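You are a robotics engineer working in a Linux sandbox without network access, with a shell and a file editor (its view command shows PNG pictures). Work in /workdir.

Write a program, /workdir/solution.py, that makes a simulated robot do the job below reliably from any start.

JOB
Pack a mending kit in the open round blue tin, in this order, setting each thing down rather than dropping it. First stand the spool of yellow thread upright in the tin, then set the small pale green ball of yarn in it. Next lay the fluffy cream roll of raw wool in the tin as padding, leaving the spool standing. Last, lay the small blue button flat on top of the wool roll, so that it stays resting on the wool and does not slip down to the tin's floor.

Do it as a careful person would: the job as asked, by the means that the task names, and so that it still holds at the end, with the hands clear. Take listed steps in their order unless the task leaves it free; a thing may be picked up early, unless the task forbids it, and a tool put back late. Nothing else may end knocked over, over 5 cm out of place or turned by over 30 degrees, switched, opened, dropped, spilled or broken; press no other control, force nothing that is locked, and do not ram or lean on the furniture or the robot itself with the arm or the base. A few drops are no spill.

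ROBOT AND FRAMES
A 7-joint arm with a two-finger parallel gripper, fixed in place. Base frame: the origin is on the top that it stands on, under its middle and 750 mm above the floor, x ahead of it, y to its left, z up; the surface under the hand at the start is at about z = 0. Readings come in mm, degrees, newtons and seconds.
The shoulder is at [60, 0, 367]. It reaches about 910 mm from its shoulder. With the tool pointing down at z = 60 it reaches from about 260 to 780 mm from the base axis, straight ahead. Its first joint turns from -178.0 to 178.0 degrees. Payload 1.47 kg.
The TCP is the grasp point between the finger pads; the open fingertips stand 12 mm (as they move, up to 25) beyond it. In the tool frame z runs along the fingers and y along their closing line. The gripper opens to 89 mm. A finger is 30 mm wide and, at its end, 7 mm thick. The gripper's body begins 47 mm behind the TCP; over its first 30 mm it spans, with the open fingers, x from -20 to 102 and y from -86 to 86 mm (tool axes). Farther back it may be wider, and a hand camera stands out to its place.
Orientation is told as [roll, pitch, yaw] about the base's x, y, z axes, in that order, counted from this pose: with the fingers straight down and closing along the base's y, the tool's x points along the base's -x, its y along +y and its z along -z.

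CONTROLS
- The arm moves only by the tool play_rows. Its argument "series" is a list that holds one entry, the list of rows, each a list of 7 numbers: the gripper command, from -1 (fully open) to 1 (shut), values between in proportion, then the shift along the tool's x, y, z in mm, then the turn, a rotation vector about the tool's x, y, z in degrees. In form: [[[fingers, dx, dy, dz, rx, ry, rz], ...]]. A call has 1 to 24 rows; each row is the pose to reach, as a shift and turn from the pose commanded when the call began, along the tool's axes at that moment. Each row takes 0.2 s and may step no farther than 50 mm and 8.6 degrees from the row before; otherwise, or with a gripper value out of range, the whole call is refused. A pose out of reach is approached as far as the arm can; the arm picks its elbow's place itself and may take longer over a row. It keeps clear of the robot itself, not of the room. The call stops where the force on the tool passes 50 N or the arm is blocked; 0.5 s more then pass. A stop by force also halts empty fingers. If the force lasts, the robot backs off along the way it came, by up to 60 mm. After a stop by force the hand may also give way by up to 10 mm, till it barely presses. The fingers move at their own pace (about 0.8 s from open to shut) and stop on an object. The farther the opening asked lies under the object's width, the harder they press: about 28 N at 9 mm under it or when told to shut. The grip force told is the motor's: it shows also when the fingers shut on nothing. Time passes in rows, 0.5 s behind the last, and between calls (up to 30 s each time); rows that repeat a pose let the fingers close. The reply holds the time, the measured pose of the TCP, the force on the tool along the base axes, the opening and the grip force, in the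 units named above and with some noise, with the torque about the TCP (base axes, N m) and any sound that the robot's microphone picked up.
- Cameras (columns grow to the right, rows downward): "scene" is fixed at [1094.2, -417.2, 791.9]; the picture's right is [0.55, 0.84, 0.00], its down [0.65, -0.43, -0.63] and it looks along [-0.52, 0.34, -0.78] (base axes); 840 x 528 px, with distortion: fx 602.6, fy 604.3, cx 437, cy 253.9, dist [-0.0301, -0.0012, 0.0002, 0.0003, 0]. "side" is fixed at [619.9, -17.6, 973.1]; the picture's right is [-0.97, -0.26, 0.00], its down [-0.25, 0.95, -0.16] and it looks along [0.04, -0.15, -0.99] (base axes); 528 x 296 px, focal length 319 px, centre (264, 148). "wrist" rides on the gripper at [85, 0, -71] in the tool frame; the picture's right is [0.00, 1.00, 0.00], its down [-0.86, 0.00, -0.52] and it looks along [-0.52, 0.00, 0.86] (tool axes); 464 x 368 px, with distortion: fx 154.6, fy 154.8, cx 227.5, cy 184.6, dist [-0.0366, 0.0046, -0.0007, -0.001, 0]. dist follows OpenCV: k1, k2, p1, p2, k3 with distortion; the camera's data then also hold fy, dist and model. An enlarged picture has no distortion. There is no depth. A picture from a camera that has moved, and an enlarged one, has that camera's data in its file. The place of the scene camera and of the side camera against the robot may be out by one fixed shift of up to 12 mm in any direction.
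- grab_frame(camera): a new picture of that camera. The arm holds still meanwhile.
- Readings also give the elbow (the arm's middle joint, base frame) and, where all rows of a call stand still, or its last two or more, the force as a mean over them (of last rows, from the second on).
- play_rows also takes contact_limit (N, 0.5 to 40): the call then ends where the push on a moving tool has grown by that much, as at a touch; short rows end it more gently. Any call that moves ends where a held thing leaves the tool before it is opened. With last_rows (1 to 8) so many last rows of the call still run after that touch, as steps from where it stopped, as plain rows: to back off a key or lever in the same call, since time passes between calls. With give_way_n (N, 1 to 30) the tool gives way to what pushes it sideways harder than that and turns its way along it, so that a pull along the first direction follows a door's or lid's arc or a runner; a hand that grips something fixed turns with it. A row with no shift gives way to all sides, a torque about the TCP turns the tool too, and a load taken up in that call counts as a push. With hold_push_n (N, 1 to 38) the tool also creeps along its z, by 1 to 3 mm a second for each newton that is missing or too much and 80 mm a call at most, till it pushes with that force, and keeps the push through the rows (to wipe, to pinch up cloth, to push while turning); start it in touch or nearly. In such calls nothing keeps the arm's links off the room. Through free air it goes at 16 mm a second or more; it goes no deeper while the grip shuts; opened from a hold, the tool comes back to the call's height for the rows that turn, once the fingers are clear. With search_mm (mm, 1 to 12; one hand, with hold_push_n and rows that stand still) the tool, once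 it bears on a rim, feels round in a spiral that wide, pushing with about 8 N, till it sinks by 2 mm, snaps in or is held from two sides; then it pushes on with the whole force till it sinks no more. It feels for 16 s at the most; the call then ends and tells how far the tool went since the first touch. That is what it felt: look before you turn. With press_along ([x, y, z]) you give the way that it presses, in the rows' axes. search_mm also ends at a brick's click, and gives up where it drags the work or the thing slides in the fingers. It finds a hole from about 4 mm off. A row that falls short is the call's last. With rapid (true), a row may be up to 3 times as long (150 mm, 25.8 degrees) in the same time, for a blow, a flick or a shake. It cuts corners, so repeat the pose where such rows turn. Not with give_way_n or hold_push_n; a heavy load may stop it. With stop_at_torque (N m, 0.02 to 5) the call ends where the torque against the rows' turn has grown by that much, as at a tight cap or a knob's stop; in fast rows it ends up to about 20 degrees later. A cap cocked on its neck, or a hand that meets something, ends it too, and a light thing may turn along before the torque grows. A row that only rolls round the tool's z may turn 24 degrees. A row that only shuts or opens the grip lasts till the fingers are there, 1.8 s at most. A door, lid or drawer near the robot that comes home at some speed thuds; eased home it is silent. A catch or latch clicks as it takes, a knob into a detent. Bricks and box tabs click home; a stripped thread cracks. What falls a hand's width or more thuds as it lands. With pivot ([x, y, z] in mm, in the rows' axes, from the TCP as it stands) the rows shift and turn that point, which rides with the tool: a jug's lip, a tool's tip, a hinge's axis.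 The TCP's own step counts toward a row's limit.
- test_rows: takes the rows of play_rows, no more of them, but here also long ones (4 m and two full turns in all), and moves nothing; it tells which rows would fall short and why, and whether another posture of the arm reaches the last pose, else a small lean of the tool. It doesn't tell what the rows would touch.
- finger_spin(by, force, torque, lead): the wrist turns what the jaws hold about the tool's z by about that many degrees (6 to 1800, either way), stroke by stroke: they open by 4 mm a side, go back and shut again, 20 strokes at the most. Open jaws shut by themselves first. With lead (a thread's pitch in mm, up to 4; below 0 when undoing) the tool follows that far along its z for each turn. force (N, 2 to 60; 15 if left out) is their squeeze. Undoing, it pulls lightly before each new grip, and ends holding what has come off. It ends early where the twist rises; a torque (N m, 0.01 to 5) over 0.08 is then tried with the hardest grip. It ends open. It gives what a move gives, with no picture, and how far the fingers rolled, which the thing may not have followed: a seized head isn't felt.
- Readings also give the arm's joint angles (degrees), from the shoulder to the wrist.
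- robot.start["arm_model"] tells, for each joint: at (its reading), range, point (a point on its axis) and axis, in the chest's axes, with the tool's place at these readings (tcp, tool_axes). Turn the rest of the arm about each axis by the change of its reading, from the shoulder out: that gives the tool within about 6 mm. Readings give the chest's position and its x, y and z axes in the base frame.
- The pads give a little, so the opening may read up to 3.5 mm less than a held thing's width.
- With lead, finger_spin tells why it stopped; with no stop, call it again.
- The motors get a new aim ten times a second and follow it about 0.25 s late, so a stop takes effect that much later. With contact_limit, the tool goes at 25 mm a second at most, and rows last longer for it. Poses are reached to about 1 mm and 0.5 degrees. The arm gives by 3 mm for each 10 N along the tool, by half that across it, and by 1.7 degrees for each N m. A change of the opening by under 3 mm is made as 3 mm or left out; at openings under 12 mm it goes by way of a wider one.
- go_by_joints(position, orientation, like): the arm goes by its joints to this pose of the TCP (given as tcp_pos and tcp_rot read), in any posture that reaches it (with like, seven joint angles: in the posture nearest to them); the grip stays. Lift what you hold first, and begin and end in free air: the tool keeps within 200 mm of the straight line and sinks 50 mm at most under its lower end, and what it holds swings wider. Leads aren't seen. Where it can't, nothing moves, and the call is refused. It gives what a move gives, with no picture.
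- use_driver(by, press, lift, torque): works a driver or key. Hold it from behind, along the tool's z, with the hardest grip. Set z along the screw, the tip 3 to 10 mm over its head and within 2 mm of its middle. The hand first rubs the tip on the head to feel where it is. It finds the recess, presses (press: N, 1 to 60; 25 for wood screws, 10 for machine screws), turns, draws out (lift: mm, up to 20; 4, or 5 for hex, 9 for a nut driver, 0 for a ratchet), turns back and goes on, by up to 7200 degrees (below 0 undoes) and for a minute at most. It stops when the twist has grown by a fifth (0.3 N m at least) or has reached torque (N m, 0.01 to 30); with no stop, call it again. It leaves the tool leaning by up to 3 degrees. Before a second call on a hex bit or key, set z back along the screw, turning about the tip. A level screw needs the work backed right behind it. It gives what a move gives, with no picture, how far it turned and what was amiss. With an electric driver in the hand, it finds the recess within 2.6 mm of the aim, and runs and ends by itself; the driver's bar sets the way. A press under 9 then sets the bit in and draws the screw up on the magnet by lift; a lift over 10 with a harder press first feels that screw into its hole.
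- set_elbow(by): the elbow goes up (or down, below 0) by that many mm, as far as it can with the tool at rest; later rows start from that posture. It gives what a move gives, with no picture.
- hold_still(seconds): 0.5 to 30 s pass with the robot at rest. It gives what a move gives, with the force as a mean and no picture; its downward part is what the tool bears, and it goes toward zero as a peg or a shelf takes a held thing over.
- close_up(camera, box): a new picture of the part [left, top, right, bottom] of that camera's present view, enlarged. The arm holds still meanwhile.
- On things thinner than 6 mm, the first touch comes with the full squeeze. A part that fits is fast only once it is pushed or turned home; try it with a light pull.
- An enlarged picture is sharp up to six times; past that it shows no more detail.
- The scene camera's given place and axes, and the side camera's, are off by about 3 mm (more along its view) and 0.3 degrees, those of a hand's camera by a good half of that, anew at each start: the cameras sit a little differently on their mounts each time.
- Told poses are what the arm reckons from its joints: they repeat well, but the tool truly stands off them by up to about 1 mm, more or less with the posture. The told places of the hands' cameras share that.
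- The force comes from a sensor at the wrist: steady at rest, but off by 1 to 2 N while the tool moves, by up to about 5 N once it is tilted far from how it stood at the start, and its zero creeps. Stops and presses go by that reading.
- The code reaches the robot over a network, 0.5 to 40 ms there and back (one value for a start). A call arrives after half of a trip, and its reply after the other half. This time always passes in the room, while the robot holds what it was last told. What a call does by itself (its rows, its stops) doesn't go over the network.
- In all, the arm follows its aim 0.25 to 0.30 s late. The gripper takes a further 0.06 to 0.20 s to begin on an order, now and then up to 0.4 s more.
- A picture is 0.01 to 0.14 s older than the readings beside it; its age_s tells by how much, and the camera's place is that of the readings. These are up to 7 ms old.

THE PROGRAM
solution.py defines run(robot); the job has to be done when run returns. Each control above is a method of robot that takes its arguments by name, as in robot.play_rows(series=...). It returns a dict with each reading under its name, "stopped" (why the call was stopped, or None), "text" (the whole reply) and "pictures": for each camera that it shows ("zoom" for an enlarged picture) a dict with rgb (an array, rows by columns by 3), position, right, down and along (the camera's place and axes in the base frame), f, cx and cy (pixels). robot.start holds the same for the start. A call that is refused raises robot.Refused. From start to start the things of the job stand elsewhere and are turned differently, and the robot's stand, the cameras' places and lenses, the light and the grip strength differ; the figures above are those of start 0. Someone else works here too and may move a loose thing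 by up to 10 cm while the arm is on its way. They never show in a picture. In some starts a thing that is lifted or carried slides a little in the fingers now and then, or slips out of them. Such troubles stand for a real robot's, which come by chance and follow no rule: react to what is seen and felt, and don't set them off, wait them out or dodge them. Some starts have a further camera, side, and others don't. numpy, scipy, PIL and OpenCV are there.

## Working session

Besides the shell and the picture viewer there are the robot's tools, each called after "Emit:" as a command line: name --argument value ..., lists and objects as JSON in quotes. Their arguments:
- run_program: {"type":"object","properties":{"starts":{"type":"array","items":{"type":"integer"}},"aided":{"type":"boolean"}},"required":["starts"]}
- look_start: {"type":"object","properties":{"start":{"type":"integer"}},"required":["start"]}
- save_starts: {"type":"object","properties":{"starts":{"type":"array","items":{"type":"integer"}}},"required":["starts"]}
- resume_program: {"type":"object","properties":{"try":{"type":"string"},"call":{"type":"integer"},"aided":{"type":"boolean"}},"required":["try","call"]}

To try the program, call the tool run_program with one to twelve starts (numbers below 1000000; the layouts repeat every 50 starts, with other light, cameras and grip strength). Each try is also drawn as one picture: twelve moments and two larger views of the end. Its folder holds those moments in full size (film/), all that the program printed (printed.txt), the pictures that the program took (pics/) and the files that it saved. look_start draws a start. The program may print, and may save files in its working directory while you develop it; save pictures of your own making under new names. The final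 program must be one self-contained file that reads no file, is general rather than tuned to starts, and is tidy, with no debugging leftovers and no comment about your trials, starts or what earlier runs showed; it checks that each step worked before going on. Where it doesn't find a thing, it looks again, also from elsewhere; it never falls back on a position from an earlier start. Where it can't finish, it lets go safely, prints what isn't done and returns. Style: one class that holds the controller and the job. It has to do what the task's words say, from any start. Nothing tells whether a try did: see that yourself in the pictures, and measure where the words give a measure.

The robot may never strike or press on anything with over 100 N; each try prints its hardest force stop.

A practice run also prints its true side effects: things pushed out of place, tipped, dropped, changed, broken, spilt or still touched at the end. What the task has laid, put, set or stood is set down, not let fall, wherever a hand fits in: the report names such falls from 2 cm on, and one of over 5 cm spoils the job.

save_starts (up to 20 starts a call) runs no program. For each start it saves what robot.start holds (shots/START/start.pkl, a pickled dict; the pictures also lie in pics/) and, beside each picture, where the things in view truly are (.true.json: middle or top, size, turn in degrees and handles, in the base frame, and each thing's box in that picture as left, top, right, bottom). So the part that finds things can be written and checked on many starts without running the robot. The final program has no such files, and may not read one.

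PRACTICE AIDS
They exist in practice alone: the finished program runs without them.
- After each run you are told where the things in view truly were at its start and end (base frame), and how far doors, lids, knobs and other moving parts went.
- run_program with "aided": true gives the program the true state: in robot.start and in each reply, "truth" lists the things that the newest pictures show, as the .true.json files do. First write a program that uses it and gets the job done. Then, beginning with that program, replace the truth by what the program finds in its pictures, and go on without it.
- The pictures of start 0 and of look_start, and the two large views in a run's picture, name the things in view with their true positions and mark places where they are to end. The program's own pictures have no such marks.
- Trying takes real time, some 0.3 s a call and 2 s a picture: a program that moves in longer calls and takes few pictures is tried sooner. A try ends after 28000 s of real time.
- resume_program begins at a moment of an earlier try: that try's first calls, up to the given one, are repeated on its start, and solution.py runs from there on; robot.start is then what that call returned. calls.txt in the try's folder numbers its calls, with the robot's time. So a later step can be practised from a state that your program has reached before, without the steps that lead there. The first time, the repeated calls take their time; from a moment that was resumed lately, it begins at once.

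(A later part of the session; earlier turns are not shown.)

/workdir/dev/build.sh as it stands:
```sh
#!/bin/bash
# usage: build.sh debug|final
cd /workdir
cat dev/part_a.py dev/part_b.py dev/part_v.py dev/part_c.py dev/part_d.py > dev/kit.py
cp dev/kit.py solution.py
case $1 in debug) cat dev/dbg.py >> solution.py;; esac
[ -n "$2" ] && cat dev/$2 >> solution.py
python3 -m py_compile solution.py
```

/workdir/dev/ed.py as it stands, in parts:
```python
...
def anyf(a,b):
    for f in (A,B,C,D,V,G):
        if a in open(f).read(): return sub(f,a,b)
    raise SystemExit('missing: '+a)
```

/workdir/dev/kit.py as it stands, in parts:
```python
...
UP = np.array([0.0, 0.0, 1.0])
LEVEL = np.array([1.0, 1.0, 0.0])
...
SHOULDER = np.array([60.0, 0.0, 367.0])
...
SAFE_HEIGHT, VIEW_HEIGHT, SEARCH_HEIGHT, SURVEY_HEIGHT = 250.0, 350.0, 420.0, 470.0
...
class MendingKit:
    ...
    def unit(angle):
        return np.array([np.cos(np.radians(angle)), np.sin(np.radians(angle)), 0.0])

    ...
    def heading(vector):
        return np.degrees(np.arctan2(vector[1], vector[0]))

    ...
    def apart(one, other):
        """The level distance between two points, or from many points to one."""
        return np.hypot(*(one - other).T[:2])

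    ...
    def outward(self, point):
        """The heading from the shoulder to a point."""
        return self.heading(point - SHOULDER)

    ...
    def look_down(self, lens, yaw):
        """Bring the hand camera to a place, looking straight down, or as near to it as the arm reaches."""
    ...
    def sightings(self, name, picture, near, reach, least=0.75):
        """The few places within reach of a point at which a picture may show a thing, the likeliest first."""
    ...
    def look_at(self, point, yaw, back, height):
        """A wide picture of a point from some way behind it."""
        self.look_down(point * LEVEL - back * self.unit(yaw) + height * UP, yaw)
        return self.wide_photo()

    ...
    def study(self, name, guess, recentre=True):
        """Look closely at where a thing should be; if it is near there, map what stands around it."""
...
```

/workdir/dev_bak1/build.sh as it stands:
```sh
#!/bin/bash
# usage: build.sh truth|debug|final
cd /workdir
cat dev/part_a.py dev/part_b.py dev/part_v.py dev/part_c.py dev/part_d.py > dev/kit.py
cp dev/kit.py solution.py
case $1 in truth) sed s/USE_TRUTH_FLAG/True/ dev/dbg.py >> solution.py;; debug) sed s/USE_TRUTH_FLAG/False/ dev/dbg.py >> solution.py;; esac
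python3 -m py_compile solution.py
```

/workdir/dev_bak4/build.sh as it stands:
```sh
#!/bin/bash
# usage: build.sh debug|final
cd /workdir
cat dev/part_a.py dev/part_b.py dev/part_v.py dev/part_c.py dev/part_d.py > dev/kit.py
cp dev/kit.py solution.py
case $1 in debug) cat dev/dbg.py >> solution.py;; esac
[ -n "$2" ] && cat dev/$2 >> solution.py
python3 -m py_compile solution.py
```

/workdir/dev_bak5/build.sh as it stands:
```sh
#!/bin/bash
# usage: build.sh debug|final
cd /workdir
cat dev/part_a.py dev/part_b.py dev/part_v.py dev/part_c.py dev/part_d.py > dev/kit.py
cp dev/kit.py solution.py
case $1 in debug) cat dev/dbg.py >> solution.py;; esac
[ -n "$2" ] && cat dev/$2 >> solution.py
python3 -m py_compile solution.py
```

```bash
cd /workdir/dev && cat ed.py && grep -n "beside\|look_at\|look_down" part_*.py && grep -h "stopped in row" ../runs/*/log.txt | sed 's/.*stopped in row [0-9]*: //' | cut -c1-50 | sed 's/[0-9.]\+/N/g' | sort | uniq -c; grep -n "blocked\|robot's body" ../runs/047_start47/calls.txt | cut -c1-400
```

```text
def sub(f,a,b):
    s=open(f).read(); assert s.count(a)==1,(f,a,s.count(a)); open(f,'w').write(s.replace(a,b))
A='/workdir/dev/part_a.py';B='/workdir/dev/part_b.py';C='/workdir/dev/part_c.py';D='/workdir/dev/part_d.py';V='/workdir/dev/part_v.py';G='/workdir/dev/dbg.py'
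def anyf(a,b):
    for f in (A,B,C,D,V,G):
        if a in open(f).read(): return sub(f,a,b)
    raise SystemExit('missing: '+a)
part_a.py:88:    def beside(self, point, ahead, left):
part_b.py:33:    def look_down(self, lens, yaw):
part_b.py:84:        first = self.look_at(point, self.outward(point), 100, SURVEY_HEIGHT)
part_c.py:67:        out, best = self.outward(self.tin), self.beside(self.tin, *BEST_SPOT[name])
part_d.py:4:    def look_at(self, point, yaw, back, height):
part_d.py:6:        self.look_down(point * LEVEL - back * self.unit(yaw) + height * UP, yaw)
part_d.py:15:            self.overview = self.look_at(lead, self.outward(lead), 150, SEARCH_HEIGHT)
part_d.py:25:            picture = self.look_at(self.tin, self.outward(self.tin) + turn, 120, VIEW_HEIGHT + 20)
part_d.py:42:        lenses = [self.beside(guess, *step) + VIEW_HEIGHT * UP for step in steps]
part_d.py:44:            wide = self.look_at(lens, out, 0, VIEW_HEIGHT)
part_d.py:61:            middle = self.beside(self.tin, *step)
part_d.py:62:            picture = self.look_at(middle, self.outward(middle), 150, SEARCH_HEIGHT)
part_d.py:88:        tin = self.spot_tin(self.look_at(self.tin, self.outward(self.tin), 130, VIEW_HEIGHT), self.tin, 130)
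      1 the arm was blocked (arm near the robot's 
      1 the arm was blocked (hand on something ou
     13 the force on the tool changed by as much 
     14 the force on the tool changed by as much a
     38 the force on the tool changed by as much as was as
      2 the held thing left the tool; the command
      3 the held thing left the tool; the commanded pose i
```

```bash
cd /workdir/dev && python3 - <<'E'
from ed import *
anyf('''    def beside(self, point, ahead, left):
        """The place on the table some way beyond a point and to its left, as seen from the shoulder."""
        return point * LEVEL + ahead * self.unit(self.outward(point)) + left * self.unit(self.outward(point) + 90)
''','''    def facing(self, point):
        """The heading along which to look at a point: outward, but aslant where the arm has no room behind it."""
        out = self.outward(point)
        return out + np.copysign(np.interp(self.apart(point, SHOULDER), (440, 550), (55, 0)), out)

    def beside(self, point, heading, ahead, left):
        """The place on the table some way beyond a point and to its left, as seen along a heading."""
        return point * LEVEL + ahead * self.unit(heading) + left * self.unit(heading + 90)
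''')
anyf("self.look_at(point, self.outward(point), 100, SURVEY_HEIGHT)","self.look_at(point, self.facing(point), 100, SURVEY_HEIGHT)")
anyf("        out, best = self.outward(self.tin), self.beside(self.tin, *BEST_SPOT[name])\n","        out = self.outward(self.tin)\n        best = self.beside(self.tin, out, *BEST_SPOT[name])\n")
anyf("self.look_down(point * LEVEL - back * self.unit(yaw) + height * UP, yaw)","self.look_down(self.beside(point, yaw, -back, 0) + height * UP, yaw)")
anyf("self.look_at(lead, self.outward(lead), 150, SEARCH_HEIGHT)","self.look_at(lead, self.facing(lead), 150, SEARCH_HEIGHT)")
anyf("        out = self.outward(guess)\n        steps","        yaw = self.facing(guess)\n        steps")
anyf("self.beside(guess, *step)","self.beside(guess, yaw, *step)")
anyf("self.look_at(lens, out, 0, VIEW_HEIGHT)","self.look_at(lens, yaw, 0, VIEW_HEIGHT)")
anyf('''        for step in ((0, 0), (190, -60), (50, -220), (90, 200), (210, -240), (250, 120), (-130, -120), (-130, 150)):
            middle = self.beside(self.tin, *step)
            picture = self.look_at(middle, self.outward(middle), 150, SEARCH_HEIGHT)
            yield from (thing["at"] for thing in self.sightings(name, picture, middle, 400))
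''','''        for step in SEARCH_SPOTS:
            middle = self.beside(self.tin, self.outward(self.tin), *step)
            with contextlib.suppress(RuntimeError):
                picture = self.look_at(middle, self.facing(middle), 150, SEARCH_HEIGHT)
                yield from (thing["at"] for thing in self.sightings(name, picture, middle, 400))
''')
anyf('''        """Follow up the leads to a thing until a close look shows it."""''','''        """Follow up the leads to a thing until a close look shows it, leaving out views that the arm can't take."""''')
anyf('''                thing = self.study(name, lead)
                if thing:
                    return thing
''','''                with contextlib.suppress(RuntimeError):
                    thing = self.study(name, lead)
                    if thing:
                        return thing
''')
anyf("self.look_at(self.tin, self.outward(self.tin), 130, VIEW_HEIGHT)","self.look_at(self.tin, self.facing(self.tin), 130, VIEW_HEIGHT)")
anyf('''# Where each thing best lies, from the tin's middle: away from the robot, and to its left.
BEST_SPOT = {"spool": (-5, 58), "ball": (-10, -54), "wool": (20, 0)}
''','''# Where each thing best lies, and where to search, from the tin's middle: away from the robot, and to its left.
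BEST_SPOT = {"spool": (-5, 58), "ball": (-10, -54), "wool": (20, 0)}
SEARCH_SPOTS = ((0, 0), (190, -60), (50, -220), (90, 200), (-130, -320), (210, -240), (250, 120), (-130, -120),
                (-130, 150), (-130, 320))
''')
anyf('found.append(dict(at=at, yaw=yaw, sure=inside or alike))','found.append(dict(at=at, yaw=yaw, sure=alike or (inside and name in self.last_seen)))')
E
./build.sh debug && grep -n "last_seen" part_*.py
```

```text
part_a.py:57:        self.last_seen = {}
part_d.py:57:        if name in self.last_seen:
part_d.py:58:            yield self.last_seen[name]
part_d.py:100:                self.last_seen[name] = (thing or self.packed[name])["at"]
part_d.py:143:        seen_twice = name in self.last_seen and self.apart(self.last_seen[name], thing["at"]) < 5
part_d.py:144:        self.last_seen[name] = thing["at"]
part_d.py:221:            self.last_seen[self.held["name"]] = self.pose()[0] * LEVEL
part_v.py:135:                found.append(dict(at=at, yaw=yaw, sure=alike or (inside and name in self.last_seen)))
```

Emit:
run_program --starts '[47,97,147]' --aided true

```text
start 47: the program ran to its end; ended at 467 s after 264 calls; force stops 0; side effects: none; picture: runs/050_start47/film.png
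truly, at the start (base frame, mm): thread spool middle [429.0, 483.0, 22.0], turned 66.0 degrees; bobbin tin middle [170.0, 430.0, 43.0], turned 0.0 degrees; small green yarn ball middle [22.0, 649.0, 14.0]; roll of raw wool middle [396.0, 168.0, 11.0], turned -112.0 degrees; button middle [317.0, 368.0, 2.0], turned -102.0 degrees; thread spool middle [340.0, 435.0, 22.0], turned 0.0 degrees; waxing sponge middle [220.0, 290.0, 14.0]; thread spool middle [340.0, 535.0, 22.0], turned 80.0 degrees; sanding block middle [70.0, 290.0, 15.0], turned 4.0 degrees; thick straw skein middle [194.0, 633.0, 27.0]; wide shed stick middle [135.0, 195.0, 4.0], turned 0.0 degrees; grey and orange skein middle [284.0, 649.0, 17.0]; white skein middle [68.0, 597.0, 19.0]; small red skein middle [163.0, 639.0, 8.0]; drum carder crank middle [583.0, 440.0, 106.0], turned to 0.0 degrees (shut 0.0, open 360.0); pale green skein middle [160.0, 687.0, 16.0]
truly, at the end (base frame, mm): thread spool middle [114.0, 440.0, 26.0], turned -49.0 degrees; bobbin tin middle [170.0, 430.0, 43.0], turned 0.0 degrees; small green yarn ball middle [220.0, 405.0, 18.0]; roll of raw wool middle [174.0, 459.0, 15.0], turned -105.0 degrees; button middle [173.0, 461.0, 27.0], turned -42.0 degrees; waxing sponge middle [220.0, 290.0, 14.0]; thread spool middle [340.0, 435.0, 22.0], turned 0.0 degrees; wide shed stick middle [135.0, 195.0, 4.0], turned 0.0 degrees; sanding block middle [70.0, 290.0, 15.0], turned 4.0 degrees; thread spool middle [340.0, 535.0, 22.0], turned 80.0 degrees; licker-in roller middle [578.0, 336.0, 79.0], turned to 0.0 degrees (shut 0.0, open 360.0); drum carder crank middle [583.0, 440.0, 106.0], turned to 0.0 degrees (shut 0.0, open 360.0); thick straw skein middle [194.0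, 633.0, 27.0]; grey and orange skein middle [284.0, 649.0, 17.0]; white skein middle [68.0, 597.0, 19.0]; small red skein middle [163.0, 639.0, 8.0]
truly, parts that move: drum carder crank turns from 0 (shut) to 360 (open) degrees: 0 at the start, 0 to 0 on the way, 0 at the end; licker-in roller turns from 0 (shut) to 360 (open) degrees: 0 at the start, 0 to 0 on the way, 0 at the end

start 97: the program ran to its end; ended at 554 s after 318 calls; force stops 0; side effects: none; picture: runs/050_start97/film.png
truly, at the start (base frame, mm): thread spool middle [429.0, 483.0, 22.0], turned 66.0 degrees; bobbin tin middle [170.0, 430.0, 43.0], turned 0.0 degrees; small green yarn ball middle [22.0, 649.0, 14.0]; roll of raw wool middle [396.0, 168.0, 11.0], turned -112.0 degrees; button middle [317.0, 368.0, 2.0], turned -102.0 degrees; sanding block middle [70.0, 290.0, 15.0], turned 4.0 degrees; waxing sponge middle [220.0, 290.0, 14.0]; wide shed stick middle [135.0, 195.0, 4.0], turned 0.0 degrees; thread spool middle [340.0, 435.0, 22.0], turned 0.0 degrees; white skein middle [68.0, 597.0, 19.0]; thick straw skein middle [194.0, 633.0, 27.0]; thread spool middle [340.0, 535.0, 22.0], turned 80.0 degrees; small red skein middle [163.0, 639.0, 8.0]; warp thread middle [-172.0, 425.0, 23.0]; warp thread middle [-177.0, 426.0, 23.0]; pale green skein middle [160.0, 687.0, 16.0]
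truly, at the end (base frame, mm): thread spool middle [113.0, 440.0, 26.0], turned -41.0 degrees; bobbin tin middle [170.0, 430.0, 43.0], turned 0.0 degrees; small green yarn ball middle [219.0, 409.0, 18.0]; roll of raw wool middle [173.0, 456.0, 15.0], turned -104.0 degrees; button middle [173.0, 461.0, 27.0], turned -43.0 degrees; waxing sponge middle [220.0, 290.0, 14.0]; thread spool middle [340.0, 435.0, 22.0], turned 0.0 degrees; wide shed stick middle [135.0, 195.0, 4.0], turned 0.0 degrees; sanding block middle [70.0, 290.0, 15.0], turned 4.0 degrees; thread spool middle [340.0, 535.0, 22.0], turned 80.0 degrees; licker-in roller middle [578.0, 336.0, 79.0], turned to 0.0 degrees (shut 0.0, open 360.0); drum carder crank middle [583.0, 440.0, 106.0], turned to 0.0 degrees (shut 0.0, open 360.0); thick straw skein middle [194.0, 633.0, 27.0]; grey and orange skein middle [284.0, 649.0, 17.0]; white skein middle [68.0, 597.0, 19.0]; small red skein middle [163.0, 639.0, 8.0]
truly, parts that move: licker-in roller turns from 0 (shut) to 360 (open) degrees: 0 at the start, 0 to 0 on the way, 0 at the end; drum carder crank turns from 0 (shut) to 360 (open) degrees: 0 at the start, 0 to 0 on the way, 0 at the end

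start 147: the program ran to its end; ended at 452 s after 254 calls; force stops 0; side effects: none; picture: runs/050_start147/film.png
truly, at the start (base frame, mm): thread spool middle [429.0, 483.0, 22.0], turned 66.0 degrees; bobbin tin middle [170.0, 430.0, 43.0], turned 0.0 degrees; small green yarn ball middle [22.0, 649.0, 14.0]; roll of raw wool middle [396.0, 168.0, 11.0], turned -112.0 degrees; button middle [317.0, 368.0, 2.0], turned -102.0 degrees; white skein middle [68.0, 597.0, 19.0]; thick straw skein middle [194.0, 633.0, 27.0]; small red skein middle [163.0, 639.0, 8.0]; pale green skein middle [160.0, 687.0, 16.0]; thin cream skein middle [87.0, 699.0, 13.0]; thread spool middle [340.0, 535.0, 22.0], turned 80.0 degrees; grey and orange skein middle [284.0, 649.0, 17.0]; speckled white skein middle [151.0, 731.0, 21.0]; thread spool middle [340.0, 435.0, 22.0], turned 0.0 degrees; sanding block middle [70.0, 290.0, 15.0], turned 4.0 degrees; waxing sponge middle [220.0, 290.0, 14.0]
truly, at the end (base frame, mm): thread spool middle [113.0, 441.0, 26.0], turned -49.0 degrees; bobbin tin middle [170.0, 430.0, 43.0], turned 0.0 degrees; small green yarn ball middle [209.0, 406.0, 18.0]; roll of raw wool middle [174.0, 459.0, 15.0], turned -104.0 degrees; button middle [174.0, 462.0, 27.0], turned -43.0 degrees; waxing sponge middle [220.0, 290.0, 14.0]; thread spool middle [340.0, 435.0, 22.0], turned 0.0 degrees; wide shed stick middle [135.0, 195.0, 4.0], turned 0.0 degrees; sanding block middle [70.0, 290.0, 15.0], turned 4.0 degrees; thread spool middle [340.0, 535.0, 22.0], turned 80.0 degrees; licker-in roller middle [578.0, 336.0, 79.0], turned to 0.0 degrees (shut 0.0, open 360.0); drum carder crank middle [583.0, 440.0, 106.0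], turned to 0.0 degrees (shut 0.0, open 360.0); thick straw skein middle [194.0, 633.0, 27.0]; grey and orange skein middle [284.0, 649.0, 17.0]; white skein middle [68.0, 597.0, 19.0]; small red skein middle [163.0, 639.0, 8.0]
truly, parts that move: licker-in roller turns from 0 (shut) to 360 (open) degrees: 0 at the start, 0 to 0 on the way, 0 at the end; drum carder crank turns from 0 (shut) to 360 (open) degrees: 0 at the start, 0 to 0 on the way, 0 at the end
```

```bash
cd /workdir && cat runs/050_start47/log.txt | cut -c1-190; echo; for s in 97 147; do grep -v "^[0-9.]*   " runs/050_start$s/log.txt | cut -c1-190; echo; done
```

```text
0.0   tin pic None 450 [171.4 431.6   0. ] err [1.4 1.6]
0.0   tin pic None 450 [175.9 427.5   0. ] err [ 5.9 -2.5]
4.0   tin pic 0 260 [170.6 429.6   0. ] err [ 0.6 -0.4]
6.7   tin pic 1 20 [170.7 429.5   0. ] err [ 0.7 -0.5]
15.5   tin pic 2 20 [170.9 430.3   0. ] err [0.9 0.3]
15.5   lens error [-0.4  0.1]
15.5   spot spool pic 0 400 [425.4 481.6   0. ] 0 sure n 3 err [-3.6 -1.4] cpu 0.8
20.9   spot spool pic 3 130 [429.1 482.5   0. ] 0 sure n 3 err [ 0.1 -0.5] cpu 0.1
20.9   spot spool pic 4 15 [428.9 482.1   0. ] 0 sure n 1 err [-0.1 -0.9] cpu 0.0
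30.0 way spool yaw-out 48 lean 23 gap 44 cost 2.6 total 2.6 least 15.1 spare 37 [428.1 486.4  43.5] lift 40 back 0 cpu 4.9 [3343, 2037]
46.4   spot spool pic 12 10 [427.8 484.8   0. ] 0 sure n 1 err [-1.2  1.8] cpu 0.0
58.0 PICK spool True gap 27.6 ([428.0, 483.0, 34.0], 66.0, 0)
58.0 way spool yaw-out -97 lean 23 gap 38 cost 0.7 total 0.7 least 8.2 spare 176 [117.6 438.5  47.5] lift 40 back 0 cpu 1.5 [3343, 2037]
69.8   tin pic 13 110 [172.3 429.    0. ] err [ 2.3 -1. ]
80.5 touch 0.0
84.0 PUT spool True [113.4 439.6   4. ] ([114.0, 440.0, 26.0], -49.0, 0)
104.8   tin pic 14 130 [170.8 429.8   0. ] err [ 0.8 -0.2]
104.8   spot spool pic 15 14 [113.9 439.9   4. ] 0 sure n 1 err [-0.1 -0.1] cpu 0.0
104.8 INSPECT ['spool']
104.8   spot ball pic 0 400 NONE true [ 22. 649.   0.] cpu 3.6
110.2   spot ball pic 16 400 [ 22.1 654.5   0. ] -3  n 1 err [0.1 5.5] cpu 3.1
116.5   spot ball pic 17 130 [ 22.4 651.2   0. ] -1 sure n 1 err [0.4 2.2] cpu 0.5
116.5   spot ball pic 18 15 [ 22.6 650.7   0. ] 0 sure n 1 err [0.6 1.7] cpu 0.1
126.6 way ball yaw-out -136 lean 12 gap 52 cost 1.0 total 8.5 least 2.3 spare 25 [ 20.1 653.1  30.5] lift 40 back 0 cpu 5.9 [8021, 54]
148.8   spot ball pic 26 10 [ 22.9 649.5   0. ] -2 sure n 1 err [0.9 0.5] cpu 0.1
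156.9 PICK ball True gap 23.9 ([23.0, 649.0, 24.0], None, None)
156.9 way ball yaw-out -98 lean 12 gap 47 cost 0.3 total 0.6 least 7.6 spare 182 [217.6 408.4  34.5] lift 40 back 0 cpu 1.8 [8021, 54]
166.0   tin pic 27 110 [173.3 428.3   0. ] err [ 3.3 -1.7]
176.4 touch 0.7
179.8 PUT ball True [220.6 406.7   4. ] ([220.0, 405.0, 18.0], None, None)
191.2   tin pic 28 130 [170.7 429.9   0. ] err [ 0.7 -0.1]
191.2   spot spool pic 29 14 [113.5 439.7   4. ] 0 sure n 1 err [-0.5 -0.3] cpu 0.0
191.2   spot ball pic 29 14 [219.8 406.6   4. ] -3 sure n 1 err [-0.2  1.6] cpu 0.1
191.2 INSPECT ['spool', 'ball']
191.2   spot wool pic 0 400 [214.1 289.7   0. ] 173  n 3 err [-181.9  121.7] cpu 4.7
198.3   spot wool pic 30 130 NONE true [396. 168.   0.] cpu 1.1
201.0   spot wool pic 31 130 [215.3 292.3   0. ] 173  n 2 err [-180.7  124.3] cpu 1.1
201.0   spot wool pic 32 15 NONE true [396. 168.   0.] cpu 0.5
201.0   spot wool pic 33 15 NONE true [396. 168.   0.] cpu 0.5
204.9   spot wool pic 34 130 [216.8 291.6   0. ] 173  n 1 err [-179.2  123.6] cpu 1.0
204.9   spot wool pic 35 15 NONE true [396. 168.   0.] cpu 0.5
208.4   spot wool pic 36 130 [153.5 367.1   4. ] 2  n 1 err [-242.5  199.1] cpu 1.3
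208.4   spot wool pic 37 15 NONE true [396. 168.   0.] cpu 0.5
213.6   spot wool pic 38 130 NONE true [396. 168.   0.] cpu 1.0
216.4   spot wool pic 39 130 NONE true [396. 168.   0.] cpu 1.3
219.8   spot wool pic 40 130 [306.  670.5   0. ] 51  n 1 err [-90.  502.5] cpu 1.0
219.8   spot wool pic 41 15 NONE true [396. 168.   0.] cpu 0.5
223.3   spot wool pic 42 130 NONE true [396. 168.   0.] cpu 1.3
229.5   spot wool pic 43 130 NONE true [396. 168.   0.] cpu 1.2
232.3   spot wool pic 44 130 NONE true [396. 168.   0.] cpu 1.3
235.0   spot wool pic 45 130 NONE true [396. 168.   0.] cpu 1.4
238.3   spot wool pic 46 130 NONE true [396. 168.   0.] cpu 1.2
242.0   spot wool pic 47 400 [214.6 289.6   0. ] 172  n 3 err [-181.4  121.6] cpu 4.9
250.7   spot wool pic 48 400 [219.9 392.4   4. ] 89  n 3 err [-176.1  224.4] cpu 4.8
259.1   spot wool pic 49 130 [214.7 291.1   0. ] 172  n 3 err [-181.3  123.1] cpu 1.1
259.1   spot wool pic 50 15 NONE true [396. 168.   0.] cpu 0.4
259.1   spot wool pic 51 15 NONE true [396. 168.   0.] cpu 0.5
259.1   spot wool pic 52 15 NONE true [396. 168.   0.] cpu 0.4
263.2   spot wool pic 53 130 [237.7 397.    4. ] 152  n 2 err [-158.3  229. ] cpu 1.1
263.2   spot wool pic 54 15 NONE true [396. 168.   0.] cpu 0.5
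263.2   spot wool pic 55 15 NONE true [396. 168.   0.] cpu 0.5
267.6   spot wool pic 56 130 [231.6 390.3   4. ] 111  n 1 err [-164.4  222.3] cpu 1.0
267.6   spot wool pic 57 15 NONE true [396. 168.   0.] cpu 0.6
271.0   spot wool pic 58 130 NONE true [396. 168.   0.] cpu 1.1
273.7   spot wool pic 59 130 [219.1 384.9   4. ] 91  n 2 err [-176.9  216.9] cpu 1.1
273.7   spot wool pic 60 15 NONE true [396. 168.   0.] cpu 0.5
273.7   spot wool pic 61 15 NONE true [396. 168.   0.] cpu 0.5
277.5   spot wool pic 62 130 [233.1 391.    4. ] 133  n 2 err [-162.9  223. ] cpu 1.3
277.5   spot wool pic 63 15 NONE true [396. 168.   0.] cpu 0.4
277.5   spot wool pic 64 15 NONE true [396. 168.   0.] cpu 0.4
281.6   spot wool pic 65 130 NONE true [396. 168.   0.] cpu 1.0
284.2   spot wool pic 66 130 [346.1 407.4   0. ] 100  n 1 err [-49.9 239.4] cpu 1.4
284.2   spot wool pic 67 15 NONE true [396. 168.   0.] cpu 0.4
288.5   spot wool pic 68 130 [223.  386.1   4. ] 101  n 1 err [-173.   218.1] cpu 1.3
288.5   spot wool pic 69 15 NONE true [396. 168.   0.] cpu 0.4
291.9   spot wool pic 70 130 NONE true [396. 168.   0.] cpu 1.4
295.3   spot wool pic 71 130 NONE true [396. 168.   0.] cpu 1.0
298.2   spot wool pic 72 130 [211.1 386.1   4. ] 73  n 1 err [-184.9  218.1] cpu 0.9
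298.2   spot wool pic 73 15 NONE true [396. 168.   0.] cpu 0.4
304.6   spot wool pic 74 400 [543.  485.4   0. ] -3  n 3 err [147.  317.4] cpu 5.2
312.1   spot wool pic 75 130 NONE true [396. 168.   0.] cpu 1.0
314.9   spot wool pic 76 130 NONE true [396. 168.   0.] cpu 1.2
318.1   spot wool pic 77 130 NONE true [396. 168.   0.] cpu 1.1
321.2   spot wool pic 78 130 NONE true [396. 168.   0.] cpu 1.2
325.4   spot wool pic 79 130 [396.7 172.7   0. ] 70  n 1 err [0.7 4.7] cpu 1.2
325.4   spot wool pic 80 15 [396.7 171.5   0. ] 68 sure n 1 err [0.7 3.5] cpu 0.6
336.1 way wool yaw-out 41 lean 0 gap 59 cost 0.2 total 0.2 least 20.0 spare 116 [396.7 171.5  26. ] lift 40 back 0 cpu 0.9 [3219, 1182]
349.3   spot wool pic 88 10 [395.4 166.5   0. ] 68 sure n 1 err [-0.6 -1.5] cpu 0.4
357.5 PICK wool True gap 38.4 ([396.0, 169.0, 23.0], -113.0, 3)
357.5 way wool yaw-out -0 lean 0 gap 49 cost 1.7 total 1.8 least 10.9 spare 210 [175.7 461.2  30. ] lift 40 back 0 cpu 13.9 [3219, 1182]
379.1   tin pic 89 110 [170.5 431.    0. ] err [0.5 1. ]
389.3 touch 0.0
392.9 PUT wool True [175.7 461.2   4. ] ([174.0, 459.0, 15.0], -105.0, 0)
400.8   tin pic 90 130 [170.9 429.8   0. ] err [ 0.9 -0.2]
400.8   spot spool pic 91 14 [113.8 439.7   4. ] 0 sure n 1 err [-0.2 -0.3] cpu 0.0
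400.8   spot ball pic 91 14 [220.  406.6   4. ] -3 sure n 1 err [-0.   1.6] cpu 0.1
400.8   spot wool pic 91 14 [174.1 461.1   4. ] 75 sure n 1 err [0.1 2.1] cpu 0.4
400.8 INSPECT ['spool', 'ball', 'wool']
400.8   spot button pic 0 400 [314.8 367.9   0. ] 0 sure n 1 err [-2.2 -0.1] cpu 0.8
404.5   spot button pic 92 130 [316.6 368.3   0. ] 0 sure n 1 err [-0.4  0.3] cpu 0.2
404.5   spot button pic 93 15 [317.  368.1   0. ] 0 sure n 1 err [0.  0.1] cpu 0.0
414.0 way button yaw-out -40 lean 0 gap 34 cost 0.2 total 0.2 least 16.0 spare 185 [317.  368.1  25. ] lift 40 back 0 cpu 0.8 [4073, 1382]
429.1   spot button pic 101 10 [319.5 367.7   0. ] 0 sure n 1 err [ 2.5 -0.3] cpu 0.0
434.5 touch -0.2
438.9 PICK button True gap 22.0 ([315.0, 368.0, 11.0], -102.0, 0)
438.9 way button yaw-out -1 lean 0 gap 32 cost 0.2 total 0.2 least 20.0 spare 205 [174.1 461.1  50. ] lift 40 back 0 cpu 0.2 [3527, 1382]
445.7   tin pic 102 110 [171.1 431.    0. ] err [1.1 1. ]
455.6 touch 0.3
459.3 PUT button True [174.1 461.1  25. ] ([173.0, 461.0, 27.0], -42.0, 0)
466.8   tin pic 103 130 [170.9 429.7   0. ] err [ 0.9 -0.3]
466.8   spot spool pic 104 14 [113.8 439.7   4. ] 0 sure n 1 err [-0.2 -0.3] cpu 0.0
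466.8   spot ball pic 104 14 [220.  406.7   4. ] -3 sure n 1 err [0.  1.7] cpu 0.1
466.8   spot wool pic 104 14 [174.2 461.3   4. ] 75 sure n 1 err [0.2 2.3] cpu 0.5
466.8   spot button pic 104 14 [173.7 460.8  25. ] 0 sure n 1 err [ 0.7 -0.2] cpu 0.0
466.8 INSPECT ['spool', 'ball', 'wool', 'button']

29.7 way spool yaw-out 40 lean 23 gap 44 cost 2.5 total 2.7 least 16.2 spare 29 [428.  486.8  43.5] lift 40 back 35 cpu 4.6 [3013, 1557]
56.4 PICK spool True gap 27.2 ([429.0, 484.0, 34.0], 66.0, 1)
56.4 way spool yaw-out -97 lean 23 gap 38 cost 0.6 total 0.7 least 8.2 spare 176 [116.7 438.5  47.5] lift 40 back 0 cpu 1.4 [3013, 1557]
76.8 touch 0.1
80.4 PUT spool True [112.5 439.6   4. ] ([113.0, 440.0, 26.0], -41.0, 0)
101.7 INSPECT ['spool']
118.6 way ball yaw-out 40 lean 32 gap 52 cost 2.3 total 4.4 least 5.4 spare 143 [ 26.  646.4  32. ] lift 40 back 0 cpu 4.8 [7339, 56]
144.1 PICK ball True gap 24.0 ([23.0, 650.0, 24.0], None, None)
144.1 way ball yaw-out -99 lean 32 gap 47 cost 0.8 total 0.8 least 9.5 spare 215 [214.7 409.8  36. ] lift 40 back 0 cpu 2.0 [7339, 56]
168.0 touch 1.6
171.5 PUT ball True [219.8 406.9   4. ] ([219.0, 409.0, 18.0], None, None)
186.6 INSPECT ['spool', 'ball']
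426.1 way wool yaw-out 40 lean 0 gap 59 cost 0.2 total 0.2 least 20.0 spare 116 [395.7 173.8  26. ] lift 40 back 0 cpu 0.7 [3221, 1176]
447.4 PICK wool True gap 38.8 ([394.0, 167.0, 23.0], -112.0, 2)
447.4 way wool yaw-out -0 lean 0 gap 49 cost 1.7 total 1.7 least 10.9 spare 209 [174.8 461.1  30. ] lift 40 back 0 cpu 11.4 [3221, 1176]
476.6 touch 0.2
480.0 PUT wool True [174.8 461.1   4. ] ([173.0, 456.0, 15.0], -104.0, 0)
487.7 INSPECT ['spool', 'ball', 'wool']
501.0 way button yaw-out -40 lean 0 gap 34 cost 0.2 total 0.2 least 14.7 spare 185 [315.5 369.6  25. ] lift 40 back 0 cpu 0.9 [4170, 1366]
522.0 touch -0.8
526.0 PICK button True gap 22.0 ([317.0, 371.0, 11.0], -102.0, 0)
526.0 way button yaw-out -2 lean 0 gap 32 cost 0.2 total 0.2 least 19.5 spare 204 [171.7 460.   50. ] lift 40 back 0 cpu 0.2 [3624, 1366]
543.3 touch -0.3
546.6 PUT button True [171.7 460.   25. ] ([173.0, 461.0, 27.0], -43.0, 0)
554.1 INSPECT ['spool', 'ball', 'wool', 'button']

29.9 way spool yaw-out 48 lean 23 gap 44 cost 2.6 total 2.6 least 15.6 spare 37 [427.8 487.5  43.5] lift 40 back 0 cpu 4.8 [3481, 1992]
57.7 PICK spool True gap 27.5 ([428.0, 483.0, 33.0], 67.0, 1)
57.7 way spool yaw-out -97 lean 23 gap 38 cost 0.7 total 0.7 least 8.2 spare 177 [117.5 439.7  47.5] lift 40 back 0 cpu 1.5 [3481, 1992]
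80.5 touch -0.1
84.0 PUT spool True [113.2 440.8   4. ] ([113.0, 441.0, 26.0], -49.0, 0)
104.5 INSPECT ['spool']
120.2 way ball yaw-out -136 lean 0 gap 52 cost 0.7 total 7.5 least 2.6 spare 64 [ 22.7 651.5  27.9] lift 40 back 0 cpu 6.2 [9201, 78]
151.0 PICK ball True gap 24.1 ([24.0, 650.0, 24.0], None, None)
151.0 way ball yaw-out -99 lean 0 gap 47 cost 5.7 total 6.2 least 7.2 spare 168 [207.8 407.4  31.9] lift 40 back 0 cpu 3.4 [9201, 78]
171.7 touch 0.8
175.2 PUT ball True [207.8 407.4   4. ] ([209.0, 406.0, 18.0], None, None)
186.3 INSPECT ['spool', 'ball']
226.4 STOP [-62.6, 424.4, 245.5] [0.9, 0.7, -0.1] stopped in row 2: the arm was blocked (arm near the robot's 
227.7 STOP [-96.8, 433.8, 245.3] [0.6, 0.4, -0.4] stopped in row 3: the arm was blocked (arm near the robot's 
320.1 way wool yaw-out 41 lean 0 gap 59 cost 0.2 total 0.2 least 20.0 spare 116 [396.6 171.   26. ] lift 40 back 0 cpu 0.8 [3457, 1218]
341.3 PICK wool True gap 38.8 ([395.0, 169.0, 24.0], -112.0, 2)
341.3 way wool yaw-out -0 lean 0 gap 49 cost 1.7 total 1.9 least 10.9 spare 210 [175.1 461.6  30. ] lift 40 back 0 cpu 16.3 [3457, 1218]
375.1 touch -0.2
378.4 PUT wool True [175.1 461.6   4. ] ([174.0, 459.0, 15.0], -104.0, 0)
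386.0 INSPECT ['spool', 'ball', 'wool']
399.0 way button yaw-out -40 lean 0 gap 34 cost 0.2 total 0.2 least 17.6 spare 185 [317.6 368.1  25. ] lift 40 back 0 cpu 0.8 [4693, 1364]
419.9 touch 0.0
424.1 PICK button True gap 22.1 ([317.0, 368.0, 12.0], -102.0, 0)
424.1 way button yaw-out -2 lean 0 gap 32 cost 0.2 total 0.2 least 19.2 spare 206 [174.  462.4  50. ] lift 40 back 0 cpu 0.2 [4147, 1364]
441.1 touch 0.3
444.4 PUT button True [174.  462.4  25. ] ([174.0, 462.0, 27.0], -43.0, 0)
451.8 INSPECT ['spool', 'ball', 'wool', 'button']
```

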